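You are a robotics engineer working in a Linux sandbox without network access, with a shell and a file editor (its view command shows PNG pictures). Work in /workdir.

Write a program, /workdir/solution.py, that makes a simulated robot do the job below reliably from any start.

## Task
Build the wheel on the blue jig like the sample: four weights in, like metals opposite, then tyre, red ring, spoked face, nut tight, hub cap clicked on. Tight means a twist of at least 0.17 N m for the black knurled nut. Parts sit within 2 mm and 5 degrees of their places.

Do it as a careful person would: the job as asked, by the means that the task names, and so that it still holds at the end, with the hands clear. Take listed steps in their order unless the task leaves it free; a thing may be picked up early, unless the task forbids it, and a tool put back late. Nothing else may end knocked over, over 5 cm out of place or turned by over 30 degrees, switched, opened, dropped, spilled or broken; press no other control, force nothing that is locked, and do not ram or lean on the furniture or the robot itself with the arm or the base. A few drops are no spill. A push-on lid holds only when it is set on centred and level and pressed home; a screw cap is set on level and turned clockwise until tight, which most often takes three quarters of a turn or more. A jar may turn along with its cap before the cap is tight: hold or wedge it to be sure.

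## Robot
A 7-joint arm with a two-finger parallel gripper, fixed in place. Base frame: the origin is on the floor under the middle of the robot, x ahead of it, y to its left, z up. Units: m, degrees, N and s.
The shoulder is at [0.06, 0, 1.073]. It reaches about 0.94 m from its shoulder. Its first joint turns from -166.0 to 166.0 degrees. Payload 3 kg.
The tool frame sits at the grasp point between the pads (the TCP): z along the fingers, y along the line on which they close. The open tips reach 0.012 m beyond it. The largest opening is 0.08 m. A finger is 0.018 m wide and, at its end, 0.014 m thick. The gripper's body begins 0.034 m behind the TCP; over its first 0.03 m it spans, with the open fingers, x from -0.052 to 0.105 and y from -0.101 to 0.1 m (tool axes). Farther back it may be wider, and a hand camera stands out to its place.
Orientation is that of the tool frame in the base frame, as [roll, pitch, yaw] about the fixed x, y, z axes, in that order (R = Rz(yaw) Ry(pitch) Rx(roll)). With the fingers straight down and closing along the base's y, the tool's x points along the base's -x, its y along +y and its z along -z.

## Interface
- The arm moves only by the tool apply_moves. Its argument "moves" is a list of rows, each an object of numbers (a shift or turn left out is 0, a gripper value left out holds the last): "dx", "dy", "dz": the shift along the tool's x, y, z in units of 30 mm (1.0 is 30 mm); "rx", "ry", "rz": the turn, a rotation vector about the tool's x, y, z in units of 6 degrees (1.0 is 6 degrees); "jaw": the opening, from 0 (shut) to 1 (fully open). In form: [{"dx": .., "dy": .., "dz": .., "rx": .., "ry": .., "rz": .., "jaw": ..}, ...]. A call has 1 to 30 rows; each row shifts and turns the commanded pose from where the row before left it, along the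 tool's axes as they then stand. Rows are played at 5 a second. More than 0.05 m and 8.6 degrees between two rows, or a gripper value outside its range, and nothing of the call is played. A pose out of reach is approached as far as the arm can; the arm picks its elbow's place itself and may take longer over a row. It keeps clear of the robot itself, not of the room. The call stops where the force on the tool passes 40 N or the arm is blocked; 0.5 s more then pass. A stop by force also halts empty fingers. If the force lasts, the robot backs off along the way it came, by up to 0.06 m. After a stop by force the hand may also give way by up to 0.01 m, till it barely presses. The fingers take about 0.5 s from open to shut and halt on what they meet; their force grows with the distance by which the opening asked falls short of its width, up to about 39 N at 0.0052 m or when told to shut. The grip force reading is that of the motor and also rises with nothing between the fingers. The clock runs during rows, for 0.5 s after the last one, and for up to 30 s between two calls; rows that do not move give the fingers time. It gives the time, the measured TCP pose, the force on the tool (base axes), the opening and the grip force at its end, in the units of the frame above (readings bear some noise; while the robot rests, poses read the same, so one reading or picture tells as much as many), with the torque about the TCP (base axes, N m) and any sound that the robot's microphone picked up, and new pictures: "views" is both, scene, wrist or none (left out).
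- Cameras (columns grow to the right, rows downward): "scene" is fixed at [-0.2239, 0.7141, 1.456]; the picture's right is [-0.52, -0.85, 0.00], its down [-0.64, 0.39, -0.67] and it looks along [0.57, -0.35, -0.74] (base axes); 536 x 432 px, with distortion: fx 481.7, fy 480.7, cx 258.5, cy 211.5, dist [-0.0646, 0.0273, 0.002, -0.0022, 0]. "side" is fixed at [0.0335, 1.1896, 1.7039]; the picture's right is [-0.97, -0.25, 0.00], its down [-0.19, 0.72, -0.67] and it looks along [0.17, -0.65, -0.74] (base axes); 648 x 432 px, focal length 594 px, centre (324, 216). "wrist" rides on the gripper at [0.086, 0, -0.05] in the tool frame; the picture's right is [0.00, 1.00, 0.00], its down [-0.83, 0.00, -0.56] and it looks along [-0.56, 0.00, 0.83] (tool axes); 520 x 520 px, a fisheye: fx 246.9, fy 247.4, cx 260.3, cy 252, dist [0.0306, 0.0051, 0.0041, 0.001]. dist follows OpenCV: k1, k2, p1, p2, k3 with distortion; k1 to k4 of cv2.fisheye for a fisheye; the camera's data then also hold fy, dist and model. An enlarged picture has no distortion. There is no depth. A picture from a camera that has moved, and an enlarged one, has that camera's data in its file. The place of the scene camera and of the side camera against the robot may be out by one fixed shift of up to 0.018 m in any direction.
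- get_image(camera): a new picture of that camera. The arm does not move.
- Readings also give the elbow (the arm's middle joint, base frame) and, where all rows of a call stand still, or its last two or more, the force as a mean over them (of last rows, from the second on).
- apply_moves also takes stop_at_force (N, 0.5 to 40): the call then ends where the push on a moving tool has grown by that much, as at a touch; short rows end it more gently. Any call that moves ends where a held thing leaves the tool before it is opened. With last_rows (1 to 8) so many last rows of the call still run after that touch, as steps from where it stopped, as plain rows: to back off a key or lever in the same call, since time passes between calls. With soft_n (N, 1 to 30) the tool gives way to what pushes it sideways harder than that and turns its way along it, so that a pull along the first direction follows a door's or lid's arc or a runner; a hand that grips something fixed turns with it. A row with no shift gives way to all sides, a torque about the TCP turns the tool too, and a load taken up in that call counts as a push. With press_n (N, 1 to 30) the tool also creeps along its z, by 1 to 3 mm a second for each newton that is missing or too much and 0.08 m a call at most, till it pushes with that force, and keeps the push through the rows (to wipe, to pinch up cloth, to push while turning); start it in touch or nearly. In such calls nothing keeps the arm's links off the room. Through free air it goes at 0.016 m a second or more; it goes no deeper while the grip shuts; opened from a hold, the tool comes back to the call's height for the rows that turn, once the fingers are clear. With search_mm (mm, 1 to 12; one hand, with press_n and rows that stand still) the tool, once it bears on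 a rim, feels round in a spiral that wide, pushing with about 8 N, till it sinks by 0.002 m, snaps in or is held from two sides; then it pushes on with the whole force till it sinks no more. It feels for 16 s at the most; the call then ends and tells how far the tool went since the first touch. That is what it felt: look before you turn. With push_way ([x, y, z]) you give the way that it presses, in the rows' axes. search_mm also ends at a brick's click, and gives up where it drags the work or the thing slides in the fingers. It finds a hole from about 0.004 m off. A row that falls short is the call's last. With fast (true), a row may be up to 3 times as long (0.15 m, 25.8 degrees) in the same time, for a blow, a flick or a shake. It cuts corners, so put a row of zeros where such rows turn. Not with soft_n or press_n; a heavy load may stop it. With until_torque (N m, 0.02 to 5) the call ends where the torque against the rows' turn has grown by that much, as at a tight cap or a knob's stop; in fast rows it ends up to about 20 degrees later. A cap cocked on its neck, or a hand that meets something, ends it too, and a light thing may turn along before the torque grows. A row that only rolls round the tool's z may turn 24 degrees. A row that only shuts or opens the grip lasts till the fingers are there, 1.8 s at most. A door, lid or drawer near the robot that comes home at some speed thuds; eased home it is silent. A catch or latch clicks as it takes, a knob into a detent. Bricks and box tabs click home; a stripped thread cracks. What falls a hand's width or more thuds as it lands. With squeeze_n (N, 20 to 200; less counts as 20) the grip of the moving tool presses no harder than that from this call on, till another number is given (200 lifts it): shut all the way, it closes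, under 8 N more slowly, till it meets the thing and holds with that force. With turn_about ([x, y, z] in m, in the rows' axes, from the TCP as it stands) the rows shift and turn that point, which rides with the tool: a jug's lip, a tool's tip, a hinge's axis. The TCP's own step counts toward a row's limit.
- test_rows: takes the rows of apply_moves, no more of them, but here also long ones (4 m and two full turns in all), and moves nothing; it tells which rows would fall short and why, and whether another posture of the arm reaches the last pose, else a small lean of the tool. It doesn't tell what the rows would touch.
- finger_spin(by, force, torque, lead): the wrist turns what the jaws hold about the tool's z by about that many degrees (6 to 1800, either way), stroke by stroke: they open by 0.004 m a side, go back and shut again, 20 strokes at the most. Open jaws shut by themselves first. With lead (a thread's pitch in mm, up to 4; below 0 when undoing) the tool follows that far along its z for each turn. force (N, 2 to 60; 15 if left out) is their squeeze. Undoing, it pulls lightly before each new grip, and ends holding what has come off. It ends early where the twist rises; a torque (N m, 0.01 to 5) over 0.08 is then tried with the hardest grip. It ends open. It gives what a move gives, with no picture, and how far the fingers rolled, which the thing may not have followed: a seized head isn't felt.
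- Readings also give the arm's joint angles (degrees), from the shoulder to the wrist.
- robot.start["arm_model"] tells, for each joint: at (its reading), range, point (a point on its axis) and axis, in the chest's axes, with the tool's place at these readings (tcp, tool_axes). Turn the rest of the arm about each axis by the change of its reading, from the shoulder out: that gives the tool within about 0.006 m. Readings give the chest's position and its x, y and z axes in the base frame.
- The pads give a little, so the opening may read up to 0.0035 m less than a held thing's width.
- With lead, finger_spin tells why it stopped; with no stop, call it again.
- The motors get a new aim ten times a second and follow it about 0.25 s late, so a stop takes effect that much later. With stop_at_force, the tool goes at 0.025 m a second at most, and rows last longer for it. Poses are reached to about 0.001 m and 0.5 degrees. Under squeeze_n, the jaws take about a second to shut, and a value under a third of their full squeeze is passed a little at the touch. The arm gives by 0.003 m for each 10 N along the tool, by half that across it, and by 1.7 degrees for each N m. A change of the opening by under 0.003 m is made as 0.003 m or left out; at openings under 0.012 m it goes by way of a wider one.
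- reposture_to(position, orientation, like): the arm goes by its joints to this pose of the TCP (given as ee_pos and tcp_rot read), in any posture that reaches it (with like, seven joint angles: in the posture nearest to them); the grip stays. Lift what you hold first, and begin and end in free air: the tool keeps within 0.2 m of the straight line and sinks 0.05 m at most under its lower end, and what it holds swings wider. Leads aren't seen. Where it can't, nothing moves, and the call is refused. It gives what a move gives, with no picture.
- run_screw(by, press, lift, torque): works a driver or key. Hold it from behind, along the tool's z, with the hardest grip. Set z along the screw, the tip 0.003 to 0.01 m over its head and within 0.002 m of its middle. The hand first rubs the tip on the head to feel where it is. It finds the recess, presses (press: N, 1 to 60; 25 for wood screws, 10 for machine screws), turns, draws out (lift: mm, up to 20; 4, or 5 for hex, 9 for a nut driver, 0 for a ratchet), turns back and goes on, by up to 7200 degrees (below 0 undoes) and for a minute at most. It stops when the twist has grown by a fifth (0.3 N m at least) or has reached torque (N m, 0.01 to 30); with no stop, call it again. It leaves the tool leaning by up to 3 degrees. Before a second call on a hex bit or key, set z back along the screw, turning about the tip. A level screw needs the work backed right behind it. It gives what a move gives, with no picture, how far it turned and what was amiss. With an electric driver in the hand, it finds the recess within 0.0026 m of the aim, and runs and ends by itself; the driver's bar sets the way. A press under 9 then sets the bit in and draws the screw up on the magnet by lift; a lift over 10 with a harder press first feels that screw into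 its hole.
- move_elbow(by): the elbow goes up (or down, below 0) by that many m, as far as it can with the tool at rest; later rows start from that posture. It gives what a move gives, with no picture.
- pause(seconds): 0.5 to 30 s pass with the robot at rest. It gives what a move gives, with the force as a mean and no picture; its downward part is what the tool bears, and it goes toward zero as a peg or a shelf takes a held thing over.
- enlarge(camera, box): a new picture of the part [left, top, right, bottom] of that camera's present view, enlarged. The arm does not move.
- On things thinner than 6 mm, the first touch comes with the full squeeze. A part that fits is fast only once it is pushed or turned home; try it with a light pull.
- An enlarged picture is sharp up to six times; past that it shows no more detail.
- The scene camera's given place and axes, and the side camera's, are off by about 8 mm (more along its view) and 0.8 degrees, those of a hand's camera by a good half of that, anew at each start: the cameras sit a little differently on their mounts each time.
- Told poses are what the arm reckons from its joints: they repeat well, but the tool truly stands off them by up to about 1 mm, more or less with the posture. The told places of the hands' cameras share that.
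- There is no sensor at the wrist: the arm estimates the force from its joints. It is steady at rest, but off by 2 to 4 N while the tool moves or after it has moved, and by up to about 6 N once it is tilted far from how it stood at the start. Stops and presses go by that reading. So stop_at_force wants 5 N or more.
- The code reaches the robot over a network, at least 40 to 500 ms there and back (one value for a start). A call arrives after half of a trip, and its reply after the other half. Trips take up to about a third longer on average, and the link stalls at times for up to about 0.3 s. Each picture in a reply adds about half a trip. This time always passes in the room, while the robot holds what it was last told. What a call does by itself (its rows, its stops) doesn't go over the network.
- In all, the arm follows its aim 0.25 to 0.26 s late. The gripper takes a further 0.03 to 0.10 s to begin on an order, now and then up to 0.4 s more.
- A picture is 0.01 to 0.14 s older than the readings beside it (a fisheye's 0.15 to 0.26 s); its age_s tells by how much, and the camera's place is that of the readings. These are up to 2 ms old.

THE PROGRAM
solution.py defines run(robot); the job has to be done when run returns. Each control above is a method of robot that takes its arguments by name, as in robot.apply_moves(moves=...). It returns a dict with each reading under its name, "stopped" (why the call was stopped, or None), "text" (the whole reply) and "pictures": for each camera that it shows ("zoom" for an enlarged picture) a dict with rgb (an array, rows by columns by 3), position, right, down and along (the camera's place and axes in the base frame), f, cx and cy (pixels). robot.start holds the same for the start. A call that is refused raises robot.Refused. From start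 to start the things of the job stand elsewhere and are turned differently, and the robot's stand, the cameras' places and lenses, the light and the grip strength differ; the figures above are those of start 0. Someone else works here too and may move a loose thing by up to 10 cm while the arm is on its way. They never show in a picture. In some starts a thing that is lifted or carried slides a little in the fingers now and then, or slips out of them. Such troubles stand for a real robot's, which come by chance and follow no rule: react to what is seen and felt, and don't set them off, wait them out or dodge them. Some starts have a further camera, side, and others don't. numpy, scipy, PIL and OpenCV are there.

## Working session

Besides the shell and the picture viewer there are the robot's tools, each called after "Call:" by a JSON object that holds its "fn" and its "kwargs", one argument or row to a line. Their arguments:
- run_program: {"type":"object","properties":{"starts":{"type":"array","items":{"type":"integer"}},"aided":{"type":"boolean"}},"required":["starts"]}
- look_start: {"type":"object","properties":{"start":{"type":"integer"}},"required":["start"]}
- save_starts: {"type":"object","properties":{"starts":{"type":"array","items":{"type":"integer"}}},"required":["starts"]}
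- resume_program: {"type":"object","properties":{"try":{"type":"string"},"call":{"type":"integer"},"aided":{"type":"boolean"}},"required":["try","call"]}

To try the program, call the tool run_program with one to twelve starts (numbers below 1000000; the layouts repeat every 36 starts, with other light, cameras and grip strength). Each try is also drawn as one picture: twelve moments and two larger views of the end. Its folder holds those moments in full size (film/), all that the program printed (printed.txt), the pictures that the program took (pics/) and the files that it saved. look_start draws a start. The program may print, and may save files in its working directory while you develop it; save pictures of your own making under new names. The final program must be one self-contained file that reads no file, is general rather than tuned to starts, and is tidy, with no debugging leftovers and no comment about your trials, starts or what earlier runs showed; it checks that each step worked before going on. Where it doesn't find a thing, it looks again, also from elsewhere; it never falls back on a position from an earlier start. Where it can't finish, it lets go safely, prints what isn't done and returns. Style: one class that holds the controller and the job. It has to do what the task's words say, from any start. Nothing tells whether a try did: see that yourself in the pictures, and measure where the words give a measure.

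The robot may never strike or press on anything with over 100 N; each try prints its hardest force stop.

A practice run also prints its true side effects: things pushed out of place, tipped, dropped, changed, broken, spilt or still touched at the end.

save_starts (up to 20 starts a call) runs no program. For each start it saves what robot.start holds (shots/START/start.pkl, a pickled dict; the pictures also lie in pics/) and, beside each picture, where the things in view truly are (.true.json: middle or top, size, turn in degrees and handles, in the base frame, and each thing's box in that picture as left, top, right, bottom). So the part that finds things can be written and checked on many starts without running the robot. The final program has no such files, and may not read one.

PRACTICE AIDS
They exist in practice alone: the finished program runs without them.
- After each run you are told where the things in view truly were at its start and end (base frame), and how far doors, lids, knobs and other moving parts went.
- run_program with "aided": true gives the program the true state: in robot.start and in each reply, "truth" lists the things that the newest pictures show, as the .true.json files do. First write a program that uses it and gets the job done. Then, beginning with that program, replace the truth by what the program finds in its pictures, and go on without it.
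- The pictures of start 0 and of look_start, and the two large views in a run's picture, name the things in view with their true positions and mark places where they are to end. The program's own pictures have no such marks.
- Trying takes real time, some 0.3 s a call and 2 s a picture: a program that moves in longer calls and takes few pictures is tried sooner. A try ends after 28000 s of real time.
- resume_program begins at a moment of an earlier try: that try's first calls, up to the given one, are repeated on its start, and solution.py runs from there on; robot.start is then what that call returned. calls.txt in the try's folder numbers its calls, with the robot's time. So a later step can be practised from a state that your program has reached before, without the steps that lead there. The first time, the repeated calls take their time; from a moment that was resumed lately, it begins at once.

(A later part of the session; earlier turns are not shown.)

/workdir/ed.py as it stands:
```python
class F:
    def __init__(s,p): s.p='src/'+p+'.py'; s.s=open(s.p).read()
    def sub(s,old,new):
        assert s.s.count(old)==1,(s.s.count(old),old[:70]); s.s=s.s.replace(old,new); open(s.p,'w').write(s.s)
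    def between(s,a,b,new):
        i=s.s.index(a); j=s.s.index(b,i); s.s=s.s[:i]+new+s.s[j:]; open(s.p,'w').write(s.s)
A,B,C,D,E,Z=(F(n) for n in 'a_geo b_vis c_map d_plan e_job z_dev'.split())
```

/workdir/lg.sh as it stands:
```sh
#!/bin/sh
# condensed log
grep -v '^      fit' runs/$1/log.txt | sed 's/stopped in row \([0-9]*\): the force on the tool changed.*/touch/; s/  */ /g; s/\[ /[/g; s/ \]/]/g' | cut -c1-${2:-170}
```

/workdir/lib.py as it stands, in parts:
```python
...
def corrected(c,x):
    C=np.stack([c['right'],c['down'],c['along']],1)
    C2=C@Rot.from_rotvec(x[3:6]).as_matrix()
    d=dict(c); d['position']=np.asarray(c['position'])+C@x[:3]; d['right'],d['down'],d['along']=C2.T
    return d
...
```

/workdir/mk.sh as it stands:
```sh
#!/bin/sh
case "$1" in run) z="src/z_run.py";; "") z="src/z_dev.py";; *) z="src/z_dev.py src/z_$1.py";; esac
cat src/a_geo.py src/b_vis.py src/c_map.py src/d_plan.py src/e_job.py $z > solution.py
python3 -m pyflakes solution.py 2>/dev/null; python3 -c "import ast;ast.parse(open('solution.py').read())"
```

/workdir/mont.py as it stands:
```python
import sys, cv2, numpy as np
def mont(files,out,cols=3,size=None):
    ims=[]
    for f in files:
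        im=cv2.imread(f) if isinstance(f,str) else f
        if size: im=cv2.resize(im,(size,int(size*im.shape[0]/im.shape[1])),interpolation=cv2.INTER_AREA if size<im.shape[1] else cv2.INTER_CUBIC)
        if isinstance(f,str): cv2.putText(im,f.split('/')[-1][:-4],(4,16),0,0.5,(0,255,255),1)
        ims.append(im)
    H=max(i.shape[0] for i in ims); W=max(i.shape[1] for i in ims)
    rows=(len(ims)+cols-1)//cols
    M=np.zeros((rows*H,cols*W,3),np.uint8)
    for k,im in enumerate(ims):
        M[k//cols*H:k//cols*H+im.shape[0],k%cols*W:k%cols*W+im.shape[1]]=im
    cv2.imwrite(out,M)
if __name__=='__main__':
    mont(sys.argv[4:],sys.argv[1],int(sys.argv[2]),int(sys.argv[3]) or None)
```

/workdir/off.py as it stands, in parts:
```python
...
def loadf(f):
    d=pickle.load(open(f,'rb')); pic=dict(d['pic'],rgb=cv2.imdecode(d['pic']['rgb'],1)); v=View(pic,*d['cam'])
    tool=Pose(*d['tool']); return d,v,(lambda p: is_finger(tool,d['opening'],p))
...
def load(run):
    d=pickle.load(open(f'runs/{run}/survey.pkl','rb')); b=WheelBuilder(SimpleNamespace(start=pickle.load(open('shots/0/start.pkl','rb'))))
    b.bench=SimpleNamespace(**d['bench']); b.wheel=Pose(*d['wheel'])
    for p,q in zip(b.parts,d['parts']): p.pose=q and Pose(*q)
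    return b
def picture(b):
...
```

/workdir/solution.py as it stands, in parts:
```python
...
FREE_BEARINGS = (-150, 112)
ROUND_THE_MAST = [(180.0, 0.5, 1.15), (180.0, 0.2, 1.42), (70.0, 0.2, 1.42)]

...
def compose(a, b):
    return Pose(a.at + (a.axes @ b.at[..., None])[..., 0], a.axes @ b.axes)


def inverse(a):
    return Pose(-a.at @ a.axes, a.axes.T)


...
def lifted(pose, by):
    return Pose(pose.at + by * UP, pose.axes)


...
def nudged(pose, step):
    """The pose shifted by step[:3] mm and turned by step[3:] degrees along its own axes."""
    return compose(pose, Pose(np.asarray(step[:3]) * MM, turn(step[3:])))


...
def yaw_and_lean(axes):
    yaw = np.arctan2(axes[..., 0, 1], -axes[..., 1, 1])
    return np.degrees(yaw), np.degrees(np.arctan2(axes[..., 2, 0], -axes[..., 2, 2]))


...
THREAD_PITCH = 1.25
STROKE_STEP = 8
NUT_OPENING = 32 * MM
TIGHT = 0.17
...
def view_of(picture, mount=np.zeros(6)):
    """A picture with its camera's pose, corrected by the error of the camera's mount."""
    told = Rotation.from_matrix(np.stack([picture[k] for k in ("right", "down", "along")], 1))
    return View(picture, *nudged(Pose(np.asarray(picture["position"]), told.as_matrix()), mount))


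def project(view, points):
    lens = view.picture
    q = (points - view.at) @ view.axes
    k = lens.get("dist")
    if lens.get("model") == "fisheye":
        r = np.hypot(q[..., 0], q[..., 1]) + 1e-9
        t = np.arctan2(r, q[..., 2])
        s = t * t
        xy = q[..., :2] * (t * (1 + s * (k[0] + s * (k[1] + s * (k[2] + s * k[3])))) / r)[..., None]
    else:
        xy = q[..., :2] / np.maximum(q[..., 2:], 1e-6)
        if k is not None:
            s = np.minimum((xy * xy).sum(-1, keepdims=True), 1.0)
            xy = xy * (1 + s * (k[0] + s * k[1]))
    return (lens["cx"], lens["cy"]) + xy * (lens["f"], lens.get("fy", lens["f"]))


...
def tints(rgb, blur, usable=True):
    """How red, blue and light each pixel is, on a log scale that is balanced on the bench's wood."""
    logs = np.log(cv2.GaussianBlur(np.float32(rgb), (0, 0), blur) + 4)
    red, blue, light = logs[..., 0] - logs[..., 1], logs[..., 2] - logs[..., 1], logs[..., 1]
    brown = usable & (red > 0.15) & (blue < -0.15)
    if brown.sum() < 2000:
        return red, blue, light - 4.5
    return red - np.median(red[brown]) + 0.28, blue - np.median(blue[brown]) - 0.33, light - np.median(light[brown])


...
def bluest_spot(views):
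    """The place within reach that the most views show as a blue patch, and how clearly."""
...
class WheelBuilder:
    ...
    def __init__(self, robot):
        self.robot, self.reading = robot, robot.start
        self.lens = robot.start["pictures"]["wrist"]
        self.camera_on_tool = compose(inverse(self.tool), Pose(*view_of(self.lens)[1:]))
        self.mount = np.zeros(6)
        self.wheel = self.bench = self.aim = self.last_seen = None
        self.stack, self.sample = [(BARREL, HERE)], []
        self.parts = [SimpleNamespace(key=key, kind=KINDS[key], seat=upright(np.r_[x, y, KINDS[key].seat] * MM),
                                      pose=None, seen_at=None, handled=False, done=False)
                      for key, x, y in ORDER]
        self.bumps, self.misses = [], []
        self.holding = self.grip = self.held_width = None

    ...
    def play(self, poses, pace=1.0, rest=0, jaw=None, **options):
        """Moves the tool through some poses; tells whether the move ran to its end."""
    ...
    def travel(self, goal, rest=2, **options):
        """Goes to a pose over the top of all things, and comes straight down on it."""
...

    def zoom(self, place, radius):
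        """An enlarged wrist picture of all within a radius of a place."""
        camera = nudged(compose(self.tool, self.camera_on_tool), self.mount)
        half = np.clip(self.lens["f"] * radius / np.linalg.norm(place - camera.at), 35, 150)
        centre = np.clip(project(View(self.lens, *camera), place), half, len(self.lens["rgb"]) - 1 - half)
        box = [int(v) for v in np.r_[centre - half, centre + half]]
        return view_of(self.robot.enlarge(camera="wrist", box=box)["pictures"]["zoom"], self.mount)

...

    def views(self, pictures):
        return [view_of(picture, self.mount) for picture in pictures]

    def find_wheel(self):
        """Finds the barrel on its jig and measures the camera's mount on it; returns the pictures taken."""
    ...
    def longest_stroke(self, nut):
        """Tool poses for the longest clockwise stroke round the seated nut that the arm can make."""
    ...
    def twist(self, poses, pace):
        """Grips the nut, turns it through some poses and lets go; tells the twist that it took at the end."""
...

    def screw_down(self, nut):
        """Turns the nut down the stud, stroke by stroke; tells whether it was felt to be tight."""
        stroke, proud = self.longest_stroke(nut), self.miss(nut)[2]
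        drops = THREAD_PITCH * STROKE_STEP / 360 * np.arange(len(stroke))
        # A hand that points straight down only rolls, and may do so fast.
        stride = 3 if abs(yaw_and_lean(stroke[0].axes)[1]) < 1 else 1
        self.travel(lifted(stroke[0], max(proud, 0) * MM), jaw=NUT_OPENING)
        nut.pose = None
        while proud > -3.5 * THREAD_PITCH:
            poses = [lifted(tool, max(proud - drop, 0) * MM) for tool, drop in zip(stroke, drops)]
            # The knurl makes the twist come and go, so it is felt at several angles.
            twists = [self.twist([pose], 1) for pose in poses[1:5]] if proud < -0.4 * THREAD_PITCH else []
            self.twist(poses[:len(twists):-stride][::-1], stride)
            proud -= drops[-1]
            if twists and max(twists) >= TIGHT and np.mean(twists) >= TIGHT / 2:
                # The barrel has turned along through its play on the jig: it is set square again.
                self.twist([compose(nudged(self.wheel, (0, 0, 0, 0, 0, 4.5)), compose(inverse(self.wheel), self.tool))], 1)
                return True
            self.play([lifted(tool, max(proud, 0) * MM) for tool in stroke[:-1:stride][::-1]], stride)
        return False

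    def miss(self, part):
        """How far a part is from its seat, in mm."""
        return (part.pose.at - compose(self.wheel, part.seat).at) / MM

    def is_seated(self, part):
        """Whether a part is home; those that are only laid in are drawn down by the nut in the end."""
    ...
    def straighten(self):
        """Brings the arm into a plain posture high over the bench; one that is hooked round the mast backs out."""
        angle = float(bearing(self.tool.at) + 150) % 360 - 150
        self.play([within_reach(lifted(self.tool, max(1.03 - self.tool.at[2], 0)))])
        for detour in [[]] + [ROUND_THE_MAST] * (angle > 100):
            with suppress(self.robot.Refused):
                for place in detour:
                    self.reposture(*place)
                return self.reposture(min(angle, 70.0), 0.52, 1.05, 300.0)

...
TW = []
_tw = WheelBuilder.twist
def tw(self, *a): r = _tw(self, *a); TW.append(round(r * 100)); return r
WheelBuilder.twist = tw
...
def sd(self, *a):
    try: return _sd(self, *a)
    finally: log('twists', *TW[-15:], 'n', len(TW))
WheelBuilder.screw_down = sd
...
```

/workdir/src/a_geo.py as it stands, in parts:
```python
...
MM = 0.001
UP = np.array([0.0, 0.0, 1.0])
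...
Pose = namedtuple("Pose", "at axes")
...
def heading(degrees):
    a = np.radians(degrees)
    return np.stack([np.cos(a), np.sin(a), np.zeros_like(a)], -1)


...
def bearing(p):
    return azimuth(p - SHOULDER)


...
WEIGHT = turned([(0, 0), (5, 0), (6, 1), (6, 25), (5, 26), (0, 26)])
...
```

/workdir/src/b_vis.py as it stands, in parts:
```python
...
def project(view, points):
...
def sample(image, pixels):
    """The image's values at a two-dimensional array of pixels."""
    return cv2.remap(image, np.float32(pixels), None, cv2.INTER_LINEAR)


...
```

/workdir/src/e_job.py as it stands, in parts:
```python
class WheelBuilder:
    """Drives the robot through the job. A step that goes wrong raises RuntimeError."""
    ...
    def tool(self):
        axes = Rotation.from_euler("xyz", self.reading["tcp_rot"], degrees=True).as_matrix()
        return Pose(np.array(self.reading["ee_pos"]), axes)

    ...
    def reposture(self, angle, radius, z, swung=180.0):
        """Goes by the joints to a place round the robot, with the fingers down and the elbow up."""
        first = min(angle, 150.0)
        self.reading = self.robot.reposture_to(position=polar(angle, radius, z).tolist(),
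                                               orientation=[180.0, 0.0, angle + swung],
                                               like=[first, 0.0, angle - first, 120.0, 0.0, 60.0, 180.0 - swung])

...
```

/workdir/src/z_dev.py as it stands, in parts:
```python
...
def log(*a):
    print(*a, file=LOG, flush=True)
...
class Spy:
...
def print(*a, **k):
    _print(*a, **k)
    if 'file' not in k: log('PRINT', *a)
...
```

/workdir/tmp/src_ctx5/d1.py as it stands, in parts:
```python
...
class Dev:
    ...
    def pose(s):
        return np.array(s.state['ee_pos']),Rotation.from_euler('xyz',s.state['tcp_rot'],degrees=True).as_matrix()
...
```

```bash
cd /workdir && cat t48.py; python3 t48.py | tail -30; sh lg.sh 050_start155 260 | head -24; grep -h '^stroke' runs/03[4-9]*/log.txt runs/04*/log.txt | awk '{print $2,$4}' | sort | uniq -c
```

```text
exec(open('off.py').read())
import os
M=np.array([-0.17,0.175,0]); out=[]
for i in sorted(int(x) for x in os.listdir('shots')):
    s=pickle.load(open(f'shots/{i}/start.pkl','rb')); m=s['arm_model']; P=np.array(m['point'])+s['chest position']; A=np.array(m['axis'])
    w=P[4]; a=A[4]
    t=((M-w)[:2]@a[:2])/(a[:2]@a[:2]); c=w+t*a
    side=np.cross(unit(np.r_[a[:2],0]),M-c)[2]
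    if i>35 or side<0.13: out.append(f"{i}({i%36}) b{bearing(np.array(s['ee_pos'])):.0f} m{side/MM:.0f}")
print(', '.join(out))
2(2) b103 m124, 5(5) b115 m124, 11(11) b101 m119, 23(23) b111 m128, 130(22) b123 m11, 1009(1) b24 m245, 1010(2) b49 m288, 1011(3) b84 m247, 1012(4) b106 m133, 1013(5) b102 m94, 1015(7) b30 m257, 1016(8) b46 m286, 1019(11) b61 m285, 1020(12) b79 m259, 1022(14) b115 m120, 1025(17) b88 m236, 1030(22) b113 m118, 1031(23) b60 m286, 1034(26) b99 m155, 1036(28) b109 m134, 1039(31) b71 m275, 1040(32) b102 m134, 1045(1) b80 m257, 1046(2) b114 m121, 1047(3) b49 m286, 1048(4) b108 m139, 1049(5) b90 m202, 1051(7) b91 m220, 1052(8) b56 m330, 1055(11) b46 m286, 1056(12) b56 m321, 1058(14) b58 m288, 1061(17) b86 m234, 1066(22) b40 m281, 1067(23) b31 m267, 1070(26) b76 m265, 1072(28) b47 m287, 1075(31) b99 m108, 1076(32) b107 m126, 1081(1) b62 m285, 1082(2) b108 m137, 1083(3) b35 m276, 1084(4) b42 m282, 1085(5) b59 m287, 1087(7) b89 m234
V 1 1 [-0.1306, 0.3687, 1.0947] [179.9, 0.0, -180.0] sw 63 [54.0, -43.8, 53.3, 137.9, 35.0, 75.0, 87.9] []
V 2 1 [-0.1306, 0.3687, 1.0945] [180.0, 0.0, -180.0] sw 63 [54.0, -43.8, 53.3, 137.9, 35.0, 75.1, 87.9] []
V 4 0 [-0.4402, -0.0004, 1.1502] [-179.8, 0.0, 0.1] sw 180 [145.2, -12.9, 32.0, 118.9, 7.0, 72.2, -5.7] []
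V 5 0 [-0.1398, -0.0, 1.4204] [-180.0, 0.4, 0.0] sw 180 [144.2, -48.6, 11.6, 103.1, 10.7, 124.2, -22.0] []
GOAL [0. 0.5 1.] (np.float64(97.15195712838363), np.float64(15.000000000000002)) 360.0
V 7 0 [-0.1403, -0.0002, 1.4201] [-180.0, 0.1, -0.1] sw 180 [155.1, -47.1, 8.4, 103.3, 7.3, 123.2, -15.0] ['out of reach, approached as far as the arm can: row 1']
V 8 30 [0.1529, -0.2894, 1.2546] [-179.9, -5.8, 177.5] sw 250 [163.9, -98.8, 24.7, 120.0, 47.7, 143.5, -153.5] ['out of reach, approached as far as the arm can: row 12 (row 12: joint 1, 2 at its end (1 is at the shoulder); short by 0.041 m and 12.0 degrees)']
V 9 1 [0.1527, -0.2894, 1.2547] [-179.9, -5.7, 177.3] sw 250 [163.9, -98.8, 24.7, 120.0, 47.7, 143.6, -153.4] []
PRINT Trying again: the arm didn't get where it was sent
V 10 1 [0.1528, -0.2895, 1.2595] [-179.9, -5.7, 177.3] sw 250 [163.8, -98.0, 24.5, 119.2, 47.5, 143.6, -153.3] []
V 11 1 [0.1528, -0.2895, 1.2593] [-179.9, -5.7, 177.3] sw 250 [163.8, -98.0, 24.5, 119.2, 47.5, 143.6, -153.3] []
V 12 0 [0.2191, -0.4953, 1.0499] [-179.9, -0.1, -132.2] sw 300 [-65.0, -3.4, -7.0, 125.9, -0.6, 57.4, -119.6] []
GOAL [0. 0.5 1.] (np.float64(97.15195712838363), np.float64(15.000000000000002)) 360.0
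V 13 30 [0.0013, 0.4661, 0.9938] [179.9, -15.3, 96.9] sw 360 [48.9, -19.0, 50.7, 149.3, 28.0, 30.2, -199.7] []
V 14 2 [0.0011, 0.4661, 0.9938] [180.0, -15.3, 97.3] sw 360 [49.1, -18.9, 50.5, 149.2, 28.1, 30.3, -200.2] []
GOAL [-0. 0.6 1.] (np.float64(97.15195712838363), np.float64(15.000000000000002)) 360.0
V 15 5 [-0.0183, 0.6256, 0.9894] [-179.8, -14.9, 97.1] sw 360 [48.8, 20.0, 50.0, 118.0, -25.0, 36.0, -163.3] []
GOAL [-0. 0.8 1.] (np.float64(97.15195712838363), np.float64(15.000000000000002)) 360.0
V 16 4 [-0.0379, 0.784, 0.9897] [-179.8, -14.9, 97.2] sw 360 [70.2, 48.4, 40.2, 72.8, -35.1, 55.1, -163.9] []
GOAL [0.2 0.8 1.] (np.float64(82.15195712838363), np.float64(15.000000000000002)) 360.0
V 17 5 [0.1688, 0.7816, 0.9912] [179.6, -15.3, 82.1] sw 360 [56.9, 46.7, 36.9, 73.8, -32.8, 53.7, -164.5] []
GOAL [0.1 0.6 1.] (np.float64(82.15195712838363), np.float64(15.000000000000002)) 360.0
V 18 4 [0.1448, 0.6241, 0.9906] [-179.9, -14.9, 81.9] sw 360 [37.3, 18.4, 46.4, 118.3, -22.3, 35.6, -164.7] []
GOAL [0.1 0.5 1.] (np.float64(82.15195712838363), np.float64(15.000000000000002)) 360.0
      1 15 -24
     29 36 0
```

```bash
cd /workdir && cat src/z_pole.py; cat > src/z_pole.py <<'EOF'

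def run(robot):
    b = WheelBuilder(Spy(robot)); CUR.append(b)
    def go(*p):
        try:
            b.reposture(*p); log('OK ', p, b.reading['joint angles']); return True
        except robot.Refused as e:
            log('REF', p, str(e)[:200]); return False
    log(bearing(b.tool.at), b.reading['joint angles'], b.reading['elbow'])
    if go(70.0, 0.52, 1.05, 300.0): return
    go(180.0, 0.5, 1.15)
    for r, z in ((0.2, 1.42), (0.17, 1.42), (0.14, 1.42), (0.17, 1.5), (0.12, 1.5), (0.08, 1.5), (0.2, 1.3), (0.17, 1.33)):
        if go(180.0, r, z) and go(70.0, r, z):
            if not go(180.0, r, z): break
    log('end')
EOF
sh mk.sh pole
```

```text
def only(self):
    r = self.robot
    def q(): return round(bearing(self.tool.at)), round(swing(self.tool)), self.tool.at / MM, np.array(self.reading['joint angles']), np.array(self.reading['elbow']) / MM, self.reading['stopped'], self.reading['clock']
    def rep(angle, radius, z, sw=180):
        try:
            self.reading = r.reposture_to(position=polar(angle, radius, z).tolist(), orientation=[180.0, 0.0, float(angle + sw)], like=[float(min(angle, 150)), 0.0, max(angle - 150.0, 0), 120.0, 0.0, 60.0, 180.0 - sw])
            log('ok', angle, radius, sw, *q()); return True
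        except r.Refused as e: log('refused', angle, radius, sw, e)
    rep(70, 0.52, 1.05)
    for w in ((180, 0.5, 1.15, 180), (180, 0.5, 1.15, 90), (165, 0.52, 1.15, 90)):
        if rep(*w): break
    else:
        t = self.tool
        self.play([Pose(polar(a, 0.5, 1.12), hand_axes(a + 70)) for a in np.linspace(bearing(t.at), 180, 7)]); log('played', *q())
        rep(180, 0.5, 1.15)
    for rad, z in ((0.15, 1.42), (0.2, 1.42), (0.12, 1.5)):
        if rep(180, rad, z): break
    rep(70, rad, z); rep(70, 0.52, 1.05, 300)
WheelBuilder.build = only
```

Call:
{"fn": "run_program", "kwargs": {
  "starts": [155,130],
  "aided": true
}}

```text
start 155: the program ran to its end; ended at 52 s after 24 calls; force stops 1, the hardest at 40 N; side effects: none; picture: runs/051_start155/film.png
truly, at the start (base frame, m): brass wheel weight middle [0.101, 0.727, 0.763], turned -67.0 degrees; brass wheel weight middle [0.217, 0.572, 0.763], turned 22.0 degrees; steel wheel weight middle [0.229, 0.71, 0.763], turned -7.0 degrees; steel wheel weight middle [0.283, 0.707, 0.763], turned -133.0 degrees; knobbly crawler tyre middle [0.295, 0.618, 0.768], turned 4.0 degrees; red bead ring middle [0.152, 0.556, 0.754], turned -27.0 degrees; spoked wheel face middle [0.18, 0.681, 0.754], turned 1.0 degrees; black knurled nut middle [0.091, 0.647, 0.757], turned 152.0 degrees; yellow hub cap middle [0.543, 0.632, 0.755], turned 54.0 degrees
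truly, at the end (base frame, m): brass wheel weight middle [0.101, 0.727, 0.763], turned -67.0 degrees; brass wheel weight middle [0.217, 0.572, 0.763], turned 22.0 degrees; steel wheel weight middle [0.229, 0.71, 0.763], turned -7.0 degrees; steel wheel weight middle [0.283, 0.707, 0.763], turned -133.0 degrees; knobbly crawler tyre middle [0.295, 0.618, 0.768], turned 4.0 degrees; red bead ring middle [0.152, 0.556, 0.754], turned -27.0 degrees; spoked wheel face middle [0.18, 0.681, 0.754], turned 1.0 degrees; black knurled nut middle [0.091, 0.647, 0.757], turned 152.0 degrees; yellow hub cap middle [0.543, 0.632, 0.755], turned 54.0 degrees

start 130: the program ran to its end; ended at 30 s after 14 calls; force stops 0; side effects: none; picture: runs/051_start130/film.png
truly, at the start (base frame, m): brass wheel weight middle [0.225, 0.712, 0.763], turned 81.0 degrees; brass wheel weight middle [0.138, 0.668, 0.763], turned -169.0 degrees; steel wheel weight middle [0.15, 0.59, 0.763], turned 118.0 degrees; steel wheel weight middle [0.078, 0.629, 0.763], turned 110.0 degrees; knobbly crawler tyre middle [0.243, 0.6, 0.768], turned 11.0 degrees; red bead ring middle [0.098, 0.744, 0.754], turned 112.0 degrees; spoked wheel face middle [0.008, 0.695, 0.754], turned -94.0 degrees; black knurled nut middle [0.453, 0.584, 0.757], turned 42.0 degrees; yellow hub cap middle [0.375, 0.595, 0.755], turned 13.0 degrees
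truly, at the end (base frame, m): brass wheel weight middle [0.225, 0.712, 0.763], turned 81.0 degrees; brass wheel weight middle [0.138, 0.668, 0.763], turned -169.0 degrees; steel wheel weight middle [0.15, 0.59, 0.763], turned 118.0 degrees; steel wheel weight middle [0.078, 0.629, 0.763], turned 110.0 degrees; knobbly crawler tyre middle [0.243, 0.6, 0.768], turned 11.0 degrees; red bead ring middle [0.098, 0.744, 0.754], turned 112.0 degrees; spoked wheel face middle [0.008, 0.695, 0.754], turned -94.0 degrees; black knurled nut middle [0.453, 0.584, 0.757], turned 42.0 degrees; yellow hub cap middle [0.375, 0.595, 0.755], turned 13.0 degrees
```

```bash
cd /workdir && cat runs/051_start155/log.txt runs/051_start130/log.txt | cut -c1-260
```

```text
117.30590358646732 [53.9, -43.7, 53.8, 138.4, 35.3, 74.3, 87.8] [-0.1009, -0.1089, 1.335]
REF (70.0, 0.52, 1.05, 300.0) it found no way there; nothing moved
OK  (180.0, 0.5, 1.15) [144.4, -12.9, 32.7, 118.8, 7.2, 72.4, -5.8]
OK  (180.0, 0.2, 1.42) [144.0, -48.7, 11.8, 103.1, 10.6, 124.2, -22.0]
OK  (70.0, 0.2, 1.42) [67.5, -45.7, 1.0, 103.5, 0.6, 122.4, -1.6]
OK  (180.0, 0.2, 1.42) [144.9, -48.3, 11.4, 103.0, 10.4, 124.3, -21.6]
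OK  (180.0, 0.17, 1.42) [142.0, -52.3, 10.2, 104.4, 10.4, 127.0, -25.4]
      c7 {} at [-112.1   12.2 1409.2] F [-2.2, -4.3, -1.8] T [0.47, -0.15, 0.14] w 0.0799 0.1 the force on the tool passed its limit at 40 N (the readings are from after the stop) (hand on the robot's bod   
OK  (70.0, 0.17, 1.42) [113.3, -51.9, 16.9, 101.6, 15.7, 137.3, -7.8]
OK  (180.0, 0.17, 1.42) [146.8, -51.4, 9.2, 104.2, 9.1, 126.8, -22.1]
OK  (180.0, 0.14, 1.42) [143.7, -55.1, 8.0, 105.3, 8.8, 129.4, -26.0]
OK  (70.0, 0.14, 1.42) [67.7, -53.3, 0.5, 105.9, 0.7, 127.3, -1.6]
OK  (180.0, 0.14, 1.42) [127.8, -57.5, 10.9, 104.7, 12.1, 131.3, -38.1]
REF (180.0, 0.17, 1.5) it found no way there; nothing moved
OK  (180.0, 0.12, 1.5) [133.3, -45.2, 8.3, 82.3, 9.9, 142.1, -33.1]
OK  (70.0, 0.12, 1.5) [67.5, -42.7, 0.4, 83.0, 0.6, 139.7, -1.6]
OK  (180.0, 0.12, 1.5) [133.1, -45.2, 8.6, 82.3, 9.7, 142.2, -33.2]
OK  (180.0, 0.08, 1.5) [131.9, -48.3, 5.6, 82.7, 7.4, 145.2, -38.2]
OK  (70.0, 0.08, 1.5) [67.9, -46.4, 0.3, 83.3, 0.4, 143.2, -1.3]
OK  (180.0, 0.08, 1.5) [139.2, -47.7, 5.1, 82.7, 6.3, 144.8, -32.1]
OK  (180.0, 0.2, 1.3) [147.8, -61.5, 12.3, 129.7, 11.4, 110.8, -22.3]
OK  (70.0, 0.2, 1.3) [67.9, -58.5, 0.8, 130.2, 0.8, 108.3, -1.3]
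OK  (180.0, 0.2, 1.3) [147.7, -61.6, 12.4, 129.7, 11.5, 110.9, -22.3]
OK  (180.0, 0.17, 1.33) [144.8, -63.1, 10.8, 124.8, 10.8, 117.2, -25.3]
OK  (70.0, 0.17, 1.33) [68.0, -60.1, 0.6, 125.6, 0.6, 114.6, -1.5]
OK  (180.0, 0.17, 1.33) [148.3, -62.5, 9.7, 124.9, 9.7, 116.8, -22.8]
end
122.95285962867555 [56.7, -39.4, 55.6, 132.7, 32.9, 75.0, 95.6] [-0.0871, -0.0998, 1.3468]
REF (70.0, 0.52, 1.05, 300.0) it found no way there; nothing moved
OK  (180.0, 0.5, 1.15) [144.4, -13.1, 32.7, 119.0, 7.2, 72.3, -5.5]
OK  (180.0, 0.2, 1.42) [143.9, -48.7, 11.6, 103.2, 10.7, 124.2, -22.0]
OK  (70.0, 0.2, 1.42) [67.5, -45.7, 0.9, 103.6, 0.7, 122.3, -1.3]
OK  (180.0, 0.2, 1.42) [144.7, -48.3, 11.5, 102.9, 10.4, 124.4, -21.7]
OK  (180.0, 0.17, 1.42) [141.7, -52.2, 10.4, 104.3, 10.4, 127.0, -25.5]
OK  (70.0, 0.17, 1.42) [67.8, -49.6, 0.6, 105.0, 0.7, 124.6, -1.3]
OK  (180.0, 0.17, 1.42) [146.7, -51.5, 9.4, 104.3, 8.9, 126.6, -22.0]
OK  (180.0, 0.14, 1.42) [143.5, -55.3, 8.2, 105.4, 8.6, 129.4, -26.2]
OK  (70.0, 0.14, 1.42) [67.7, -53.3, 0.5, 106.0, 0.7, 127.1, -1.5]
OK  (180.0, 0.14, 1.42) [128.2, -57.3, 10.7, 104.7, 12.1, 131.3, -38.1]
OK  (180.0, 0.17, 1.5) [140.6, -39.8, 10.8, 81.1, 10.2, 137.6, -23.5]
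OK  (70.0, 0.17, 1.5) [67.7, -37.4, 0.7, 81.6, 0.5, 135.9, -1.4]
REF (180.0, 0.17, 1.5) it found no way there; nothing moved
end
```

View /workdir/runs/051_start155/film.png

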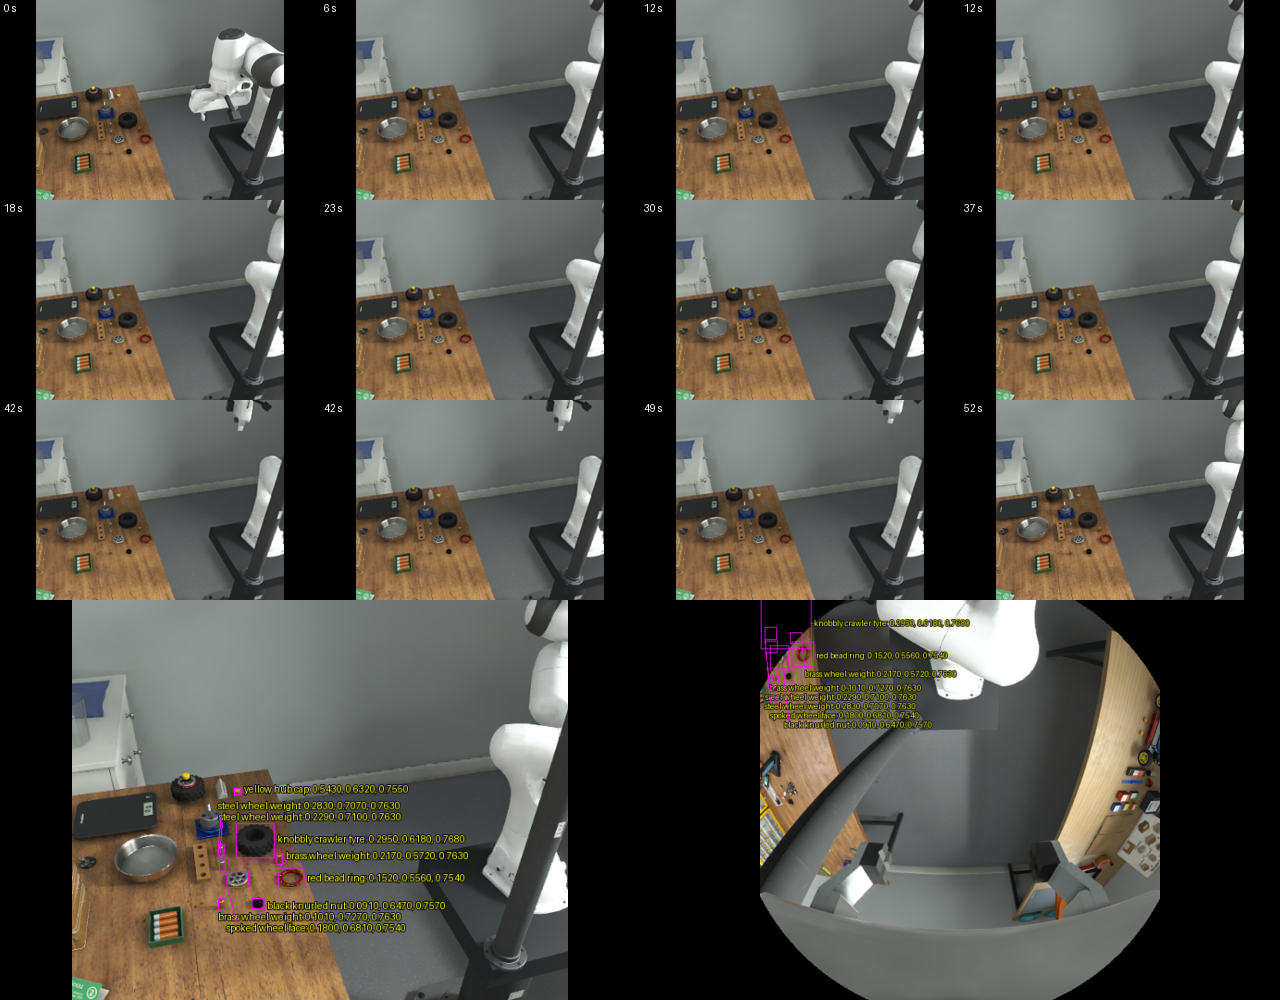

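```bash
cd /workdir && cat > t51.py <<'EOF'
exec(open('off.py').read())
import re
rows=[]
for run in sorted(glob.glob('runs/03[4-9]_*')+glob.glob('runs/04*_*')):
    try: lines=open(run+'/log.txt').read().split('\n')
    except: continue
    last=[]
    for l in lines:
        m=re.match(r'\s+fit (\d+) q=([\d.]+)',l)
        if m: last.append((int(m[1]),float(m[2])))
        m=re.match(r'\s+sight (brass|steel)\s+(\d+)',l)
        if m and last:
            for n,q in last[-2:]:
                d,v,s=loadf(f'{run}/f{n:03d}.pkl')
                if abs(d['group'][0][0]-0.026)>1e-6 or len(d['guesses'])!=2 or q<0.55: continue
                rgb=v.picture['rgb']; pose=Pose(*d['pose'])
                logs = np.log(cv2.GaussianBlur(np.float32(rgb), (0, 0), 1.5) + 4)
                red, blue = logs[..., 0] - logs[..., 1], logs[..., 2] - logs[..., 1]
                brown=(red>0.15)&(blue<-0.15)
                top = project(v, pose.at + WEIGHT.height * UP + 3 * MM * heading(np.arange(0, 360, 15)))[None]
                rows.append((run[5:],n,m[1],int(m[2]),q,float(l.split()[-1]),brown.mean(),np.median(red[brown]),np.median(blue[brown]),sample(red,top).mean(),sample(blue,top).mean(),sample(rgb,top)[...,1].mean(), np.median(red),np.median(blue)))
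        if l.strip().startswith('sight'): last=[]
pickle.dump(rows,open('tmp/rows51.pkl','wb'))
print(len(rows))
a=np.array([r[4:] for r in rows]); np.set_printoptions(precision=2)
print('share pct',np.percentile(a[:,2],[0,1,2,5,10,25,50]))
print('red',np.percentile(a[:,3],[0,1,5,50,95,99,100]),'blue',np.percentile(a[:,4],[0,1,5,50,95,99,100]))
for r in rows:
    if r[6]<0.3 or r[5]<0.75*r[4]: print(r[0],r[1],r[2],r[3],np.array(r[4:]))
EOF
python3 t51.py 2>&1 | tail -70
```

```text
397
share pct [0.   0.   0.01 0.09 0.63 0.84 0.94]
red [0.15 0.17 0.18 0.23 0.29 0.39 0.4 ] blue [-1.08 -0.94 -0.34 -0.28 -0.23 -0.22 -0.2 ]
034_start121 23 brass 8 [  0.91   0.91   0.23   0.19  -0.27   0.    -0.1  253.29   0.08  -0.11]
034_start121 29 brass 8 [  0.92   0.92   0.25   0.19  -0.27   0.    -0.04 254.58   0.07  -0.09]
034_start121 34 steel 8 [  0.9    0.9    0.24   0.18  -0.24   0.     0.   254.46   0.08  -0.11]
034_start121 40 steel 8 [  0.88   0.88   0.28   0.18  -0.26   0.     0.   254.58   0.1   -0.12]
038_start138 34 steel 8 [  0.84   0.84   0.29   0.19  -0.2   -0.05   0.01 250.75   0.09  -0.1 ]
049_start1075 15 brass 14 [  0.84   0.84   0.     0.17  -0.43   0.06  -0.79 195.67   0.09  -0.17]
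049_start1075 16 brass 14 [  0.9    0.9    0.04   0.16  -0.28   0.06  -0.79 174.21   0.09  -0.18]
049_start1075 17 brass 14 [  0.82   0.82   0.01   0.34  -0.25   0.02  -0.72 214.62   0.08  -0.18]
049_start1075 18 brass 14 [  0.89   0.89   0.01   0.38  -0.27   0.02  -0.7  228.04   0.08  -0.18]
049_start1075 19 steel 14 [  0.81   0.81   0.     0.2   -0.34  -0.17   0.09 223.71   0.08  -0.17]
049_start1075 20 steel 14 [  0.85   0.85   0.     0.2   -0.38  -0.17   0.09 209.71   0.08  -0.18]
049_start1075 21 steel 14 [  0.76   0.76   0.     0.18  -0.25  -0.17   0.03 246.5    0.09  -0.2 ]
049_start1075 22 steel 14 [  0.91   0.91   0.     0.15  -0.24  -0.17   0.09 227.08   0.1   -0.2 ]
049_start1075 25 brass 8 [  0.9    0.74   0.06   0.36  -1.08   0.03  -0.73 210.54   0.08  -0.17]
049_start1075 33 brass 8 [  0.84   0.     0.09   0.4   -0.95   0.06  -0.78 171.08   0.1   -0.21]
049_start1075 37 brass 14 [  0.83   0.83   0.01   0.33  -0.25   0.03  -0.73 229.29   0.08  -0.19]
049_start1075 38 brass 14 [  0.89   0.89   0.01   0.36  -0.27   0.01  -0.69 231.29   0.08  -0.18]
049_start1075 39 brass 8 [  0.84   0.     0.09   0.39  -0.9    0.06  -0.77 176.58   0.1   -0.21]
049_start1075 43 brass 14 [  0.82   0.82   0.01   0.33  -0.25   0.03  -0.72 225.08   0.08  -0.18]
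049_start1075 44 brass 14 [  0.89   0.89   0.01   0.38  -0.27   0.01  -0.68 213.29   0.08  -0.17]
049_start1075 45 brass 8 [  0.83   0.     0.09   0.4   -0.91   0.06  -0.77 166.79   0.1   -0.22]
049_start1075 49 brass 14 [  0.83   0.83   0.01   0.32  -0.25   0.01  -0.68 226.75   0.08  -0.18]
049_start1075 50 brass 14 [  0.89   0.89   0.01   0.31  -0.28  -0.    -0.65 236.     0.08  -0.18]
049_start1075 51 brass 8 [  0.83   0.     0.09   0.39  -0.94   0.06  -0.77 176.5    0.1   -0.21]
049_start1075 55 brass 14 [  0.83   0.83   0.01   0.32  -0.26   0.01  -0.7  225.08   0.08  -0.18]
049_start1075 56 brass 14 [  0.89   0.89   0.01   0.29  -0.28  -0.01  -0.64 223.25   0.08  -0.18]
049_start1075 57 brass 8 [  0.84   0.     0.09   0.4   -0.96   0.06  -0.77 170.33   0.1   -0.21]
049_start1075 61 brass 14 [  0.82   0.82   0.01   0.34  -0.25   0.02  -0.72 216.96   0.08  -0.18]
049_start1075 62 brass 14 [  0.89   0.89   0.01   0.4   -0.27   0.01  -0.69 224.88   0.08  -0.17]
049_start1075 63 brass 8 [  0.86   0.     0.09   0.39  -0.96   0.06  -0.76 189.33   0.11  -0.22]
```

```bash
cd /workdir && cat > t52.py <<'EOF'
exec(open('off.py').read())
from collections import defaultdict
rows=pickle.load(open('tmp/rows51.pkl','rb')); by=defaultdict(list)
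for r in rows: by[r[0]].append(r)
np.set_printoptions(precision=2)
out=[]
for run,rs in by.items():
    f=sorted(glob.glob(f'runs/{run}/pics/*_wrist.png'))[2]
    rgb=cv2.imread(f)[...,::-1]; logs=np.log(np.float32(rgb)+4); h=logs[420:470,200:320]
    hand=np.array([np.median(h[...,0]-h[...,1]),np.median(h[...,2]-h[...,1])])
    wood=np.median([r[12:14] for r in rs],0)
    out.append(np.r_[hand,wood,wood-hand])
    if abs(hand).max()>0.07 or wood[0]<0.17: print(run,hand,wood,wood-hand,np.median(rgb[420:470,200:320,1]))
print(np.percentile(out,[0,5,50,95,100],axis=0))
ims=[cv2.imread(f) for f in sorted(glob.glob('runs/049_start1075/pics/*_wrist.png'))[4:6]+sorted(glob.glob('runs/049_start152/pics/*_wrist.png'))[4:5]]
ims+= [loadf(f'runs/049_start1075/f{n:03d}.pkl')[1].picture['rgb'][...,::-1].copy() for n in (15,19,33)]
mont(ims,'tmp/m.png',3,380)
EOF
python3 t52.py
```

```text
034_start121 [-0.08  0.03] [ 0.19 -0.28] [ 0.27 -0.31] 56.0
035_start133 [-0.08  0.04] [ 0.18 -0.22] [ 0.26 -0.26] 103.0
049_start1075 [-0.18  0.08] [ 0.08 -0.18] [ 0.26 -0.27] 123.0
[[-0.18 -0.05  0.08 -0.33  0.23 -0.31]
 [-0.08 -0.05  0.18 -0.31  0.23 -0.31]
 [-0.03 -0.01  0.22 -0.28  0.25 -0.27]
 [ 0.01  0.03  0.27 -0.23  0.27 -0.24]
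 [ 0.03  0.08  0.27 -0.18  0.27 -0.23]]
```

View /workdir/tmp/m.png

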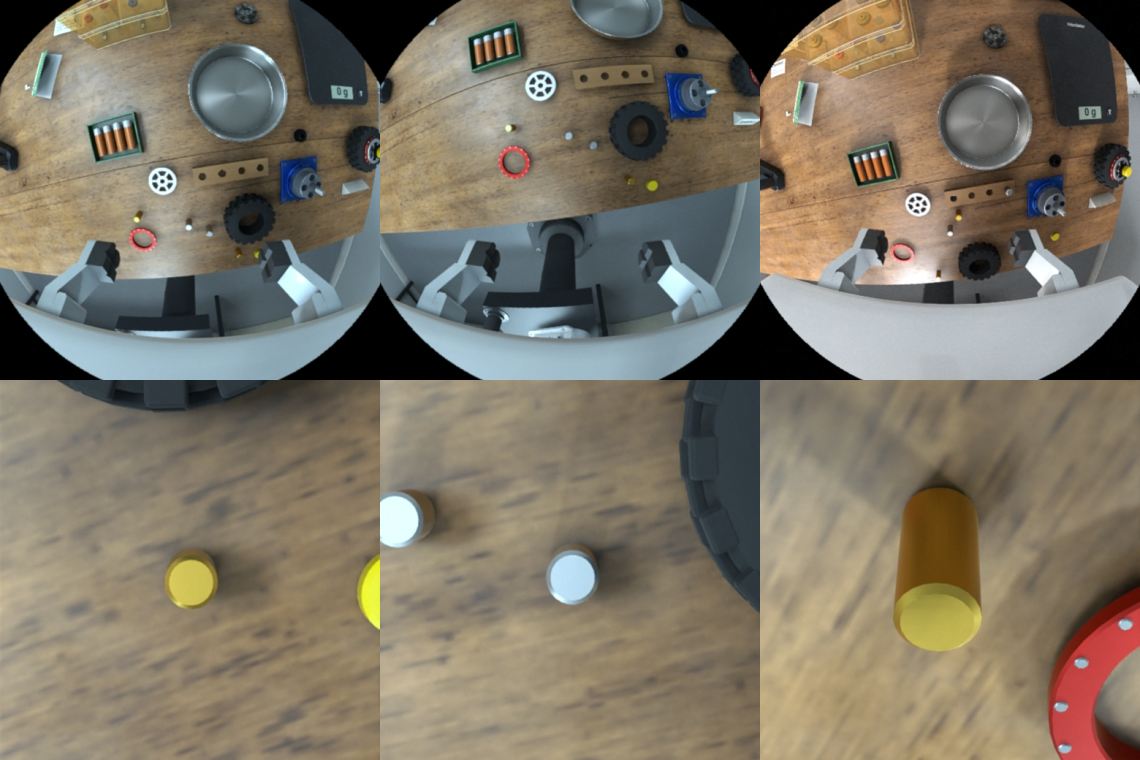

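```bash
cd /workdir && cat > t53.py <<'EOF'
exec(open('off.py').read())
import os
np.set_printoptions(precision=2)
out=[]
for i in sorted(int(x) for x in os.listdir('shots')):
    s=pickle.load(open(f'shots/{i}/start.pkl','rb')); rgb=s['pictures']['wrist']['rgb']; h=np.median(rgb[420:470,200:320],(0,1))
    out.append(np.r_[np.log(h/h[1])[[0,2]],h[1],rgb.shape[0],s['pictures']['wrist']['f'],s['pictures']['wrist']['cy']])
    if abs(out[-1][:2]).max()>0.09 or h[1]>220 or h[1]<50: print(i,out[-1])
print(np.percentile(out,[0,5,50,95,100],axis=0))
EOF
python3 t53.py; grep -n 'view_of\|self.views' src/*.py | grep -v z_
```

```text
1 [ -0.11   0.02 168.   520.   246.9  252.  ]
4 [ -0.05  -0.   223.   520.   246.9  252.  ]
28 [ -0.1    0.02 203.   520.   246.9  252.  ]
31 [ -0.04   0.   237.   520.   246.9  252.  ]
1009 [ -0.11   0.06 195.   520.   246.9  252.  ]
1015 [ -0.1    0.06 120.   520.   246.9  252.  ]
1022 [ -0.08   0.04 222.   520.   246.9  252.  ]
1025 [ -0.12   0.02 109.   520.   246.9  252.  ]
1045 [  0.    -0.04 229.   520.   246.9  252.  ]
1051 [ -0.02   0.02 225.   520.   246.9  252.  ]
1075 [ -0.18   0.08 161.   520.   246.9  252.  ]
1085 [ -0.17   0.05 196.   520.   246.9  252.  ]
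[[ -0.18  -0.09 107.   520.   246.9  252.  ]
 [ -0.11  -0.07 119.   520.   246.9  252.  ]
 [ -0.04  -0.01 176.   520.   246.9  252.  ]
 [  0.02   0.06 222.2  520.   246.9  252.  ]
 [  0.06   0.08 237.   520.   246.9  252.  ]]
src/b_vis.py:5:def view_of(picture, mount=np.zeros(6)):
src/e_job.py:9:        self.camera_on_tool = compose(inverse(self.tool), Pose(*view_of(self.lens)[1:]))
src/e_job.py:157:        return view_of(self.robot.enlarge(camera="wrist", box=box)["pictures"]["zoom"], self.mount)
src/e_job.py:184:        return [view_of(picture, self.mount) for picture in pictures]
src/e_job.py:188:        place, clear = bluest_spot(self.views(self.robot.start["pictures"].values()))
src/e_job.py:193:            place, clear = bluest_spot(self.views(pictures))
src/e_job.py:236:            views.append(view_of(self.reading["pictures"]["wrist"], self.mount))
src/e_job.py:285:        spots = candidates(self.views(pictures), {part.key for part in missing})
src/e_job.py:331:        views, known = self.views(pictures), [(self.wheel.at, 0.06)]
```

```bash
cd /workdir && python3 - <<'EOF'
from ed import *
B.sub('''def project(view, points):''','''def white_balance(picture):
    """The gains that take the colour cast out of the wrist camera, which always sees the hand's grey body."""
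    grey = np.median(picture["rgb"][420:470, 200:320], (0, 1)) + 1
    return grey[1] / grey


def project(view, points):''')
C.sub('''    if brown.sum() < 2000:''','''    if brown.mean() < 0.12 * np.mean(usable):''')
E.sub('''        self.mount = np.zeros(6)
''','''        self.mount, self.gains = np.zeros(6), white_balance(self.lens)
''')
E.sub('''    def zoom(self, place, radius):''','''    def view(self, picture):
        """A wrist picture with its colours and its camera's pose corrected."""
        return view_of(dict(picture, rgb=np.uint8(np.clip(picture["rgb"] * self.gains, 0, 255))), self.mount)

    def views(self, pictures):
        return [self.view(picture) for picture in pictures]

    def zoom(self, place, radius):''')
E.sub('''view_of(self.robot.enlarge(camera="wrist", box=box)["pictures"]["zoom"], self.mount)''','''self.view(self.robot.enlarge(camera="wrist", box=box)["pictures"]["zoom"])''')
E.sub('''    def views(self, pictures):
        return [view_of(picture, self.mount) for picture in pictures]

''','')
E.sub('''bluest_spot(self.views(self.robot.start["pictures"].values()))''','''bluest_spot(map(view_of, self.robot.start["pictures"].values()))''')
E.sub('''view_of(self.reading["pictures"]["wrist"], self.mount)''','''self.view(self.reading["pictures"]["wrist"])''')
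A.sub('''[(180.0, 0.5, 1.15), (180.0, 0.2, 1.42), (70.0, 0.2, 1.42)]''','''[(180.0, 0.5, 1.15), (180.0, 0.1, 1.46), (70.0, 0.1, 1.46)]''')
E.sub('''[[]] + [ROUND_THE_MAST] * (angle > 100)''','''[[]] + [ROUND_THE_MAST] * 2 * (angle > 100)''')
E.between('''    def screw_down(self, nut):''','''    def miss(self, part):''','''    def screw_down(self, nut):
        """Turns the nut down the stud, stroke by stroke; tells whether it was felt to be tight."""
        stroke, proud = self.longest_stroke(nut), self.miss(nut)[2]
        drops = THREAD_PITCH * STROKE_STEP / 360 * np.arange(len(stroke))
        # A hand that points straight down only rolls, which it may do fast, and can stay higher over the face.
        stride, lowest = (3, 1.2) if abs(yaw_and_lean(stroke[0].axes)[1]) < 1 else (1, 0)
        self.travel(lifted(stroke[0], max(proud, lowest) * MM), jaw=NUT_OPENING)
        nut.pose = None
        while proud > -3 * THREAD_PITCH:
            # Jaws that slip round a tight nut rock the wheel, so strokes near the seat are short and slow.
            if proud < drops[-1] + 0.3:
                stroke, drops, stride = stroke[:13], drops[:13], 1
            poses = [lifted(tool, max(proud - drop, lowest) * MM) for tool, drop in zip(stroke, drops)]
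            # The knurl makes the twist come and go, so it is felt at several angles.
            twists = [self.twist([pose], 1) for pose in poses[1:5]] if proud < -0.2 * THREAD_PITCH else []
            self.twist(poses[:len(twists):-stride][::-1], stride)
            proud -= drops[-1]
            if twists and max(twists) >= TIGHT and np.mean(twists) >= TIGHT / 2:
                # The barrel has turned along through its play on the jig: it is set square again.
                self.twist([compose(nudged(self.wheel, (0, 0, 0, 0, 0, 4.5)), compose(inverse(self.wheel), self.tool))], 1)
                return True
            if not self.play([lifted(tool, max(proud, lowest) * MM) for tool in stroke[:-1:stride][::-1]], stride):
                raise RuntimeError("the hand was stopped on its way back round the nut")
        return False

''')
Z.sub('''def tw(self, *a): r = _tw(self, *a); TW.append(round(r * 100)); return r''','''def tw(self, *a): r = _tw(self, *a); TW.append(f"{round(r * 100)}{'' if len(a[0]) < 2 else '|'}"); return r''')
Z.sub('''*TW[-15:], 'n', len(TW))''','''*TW[6:]); TW.clear()''')
EOF
sh mk.sh; grep -n 'def views' -B6 -A3 solution.py | head -40
```

```text
933-    # ------------------------------------------------------------ looking
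934-
935-    def view(self, picture):
936-        """A wrist picture with its colours and its camera's pose corrected."""
937-        return view_of(dict(picture, rgb=np.uint8(np.clip(picture["rgb"] * self.gains, 0, 255))), self.mount)
938-
939:    def views(self, pictures):
940-        return [self.view(picture) for picture in pictures]
941-
942-    def zoom(self, place, radius):
```

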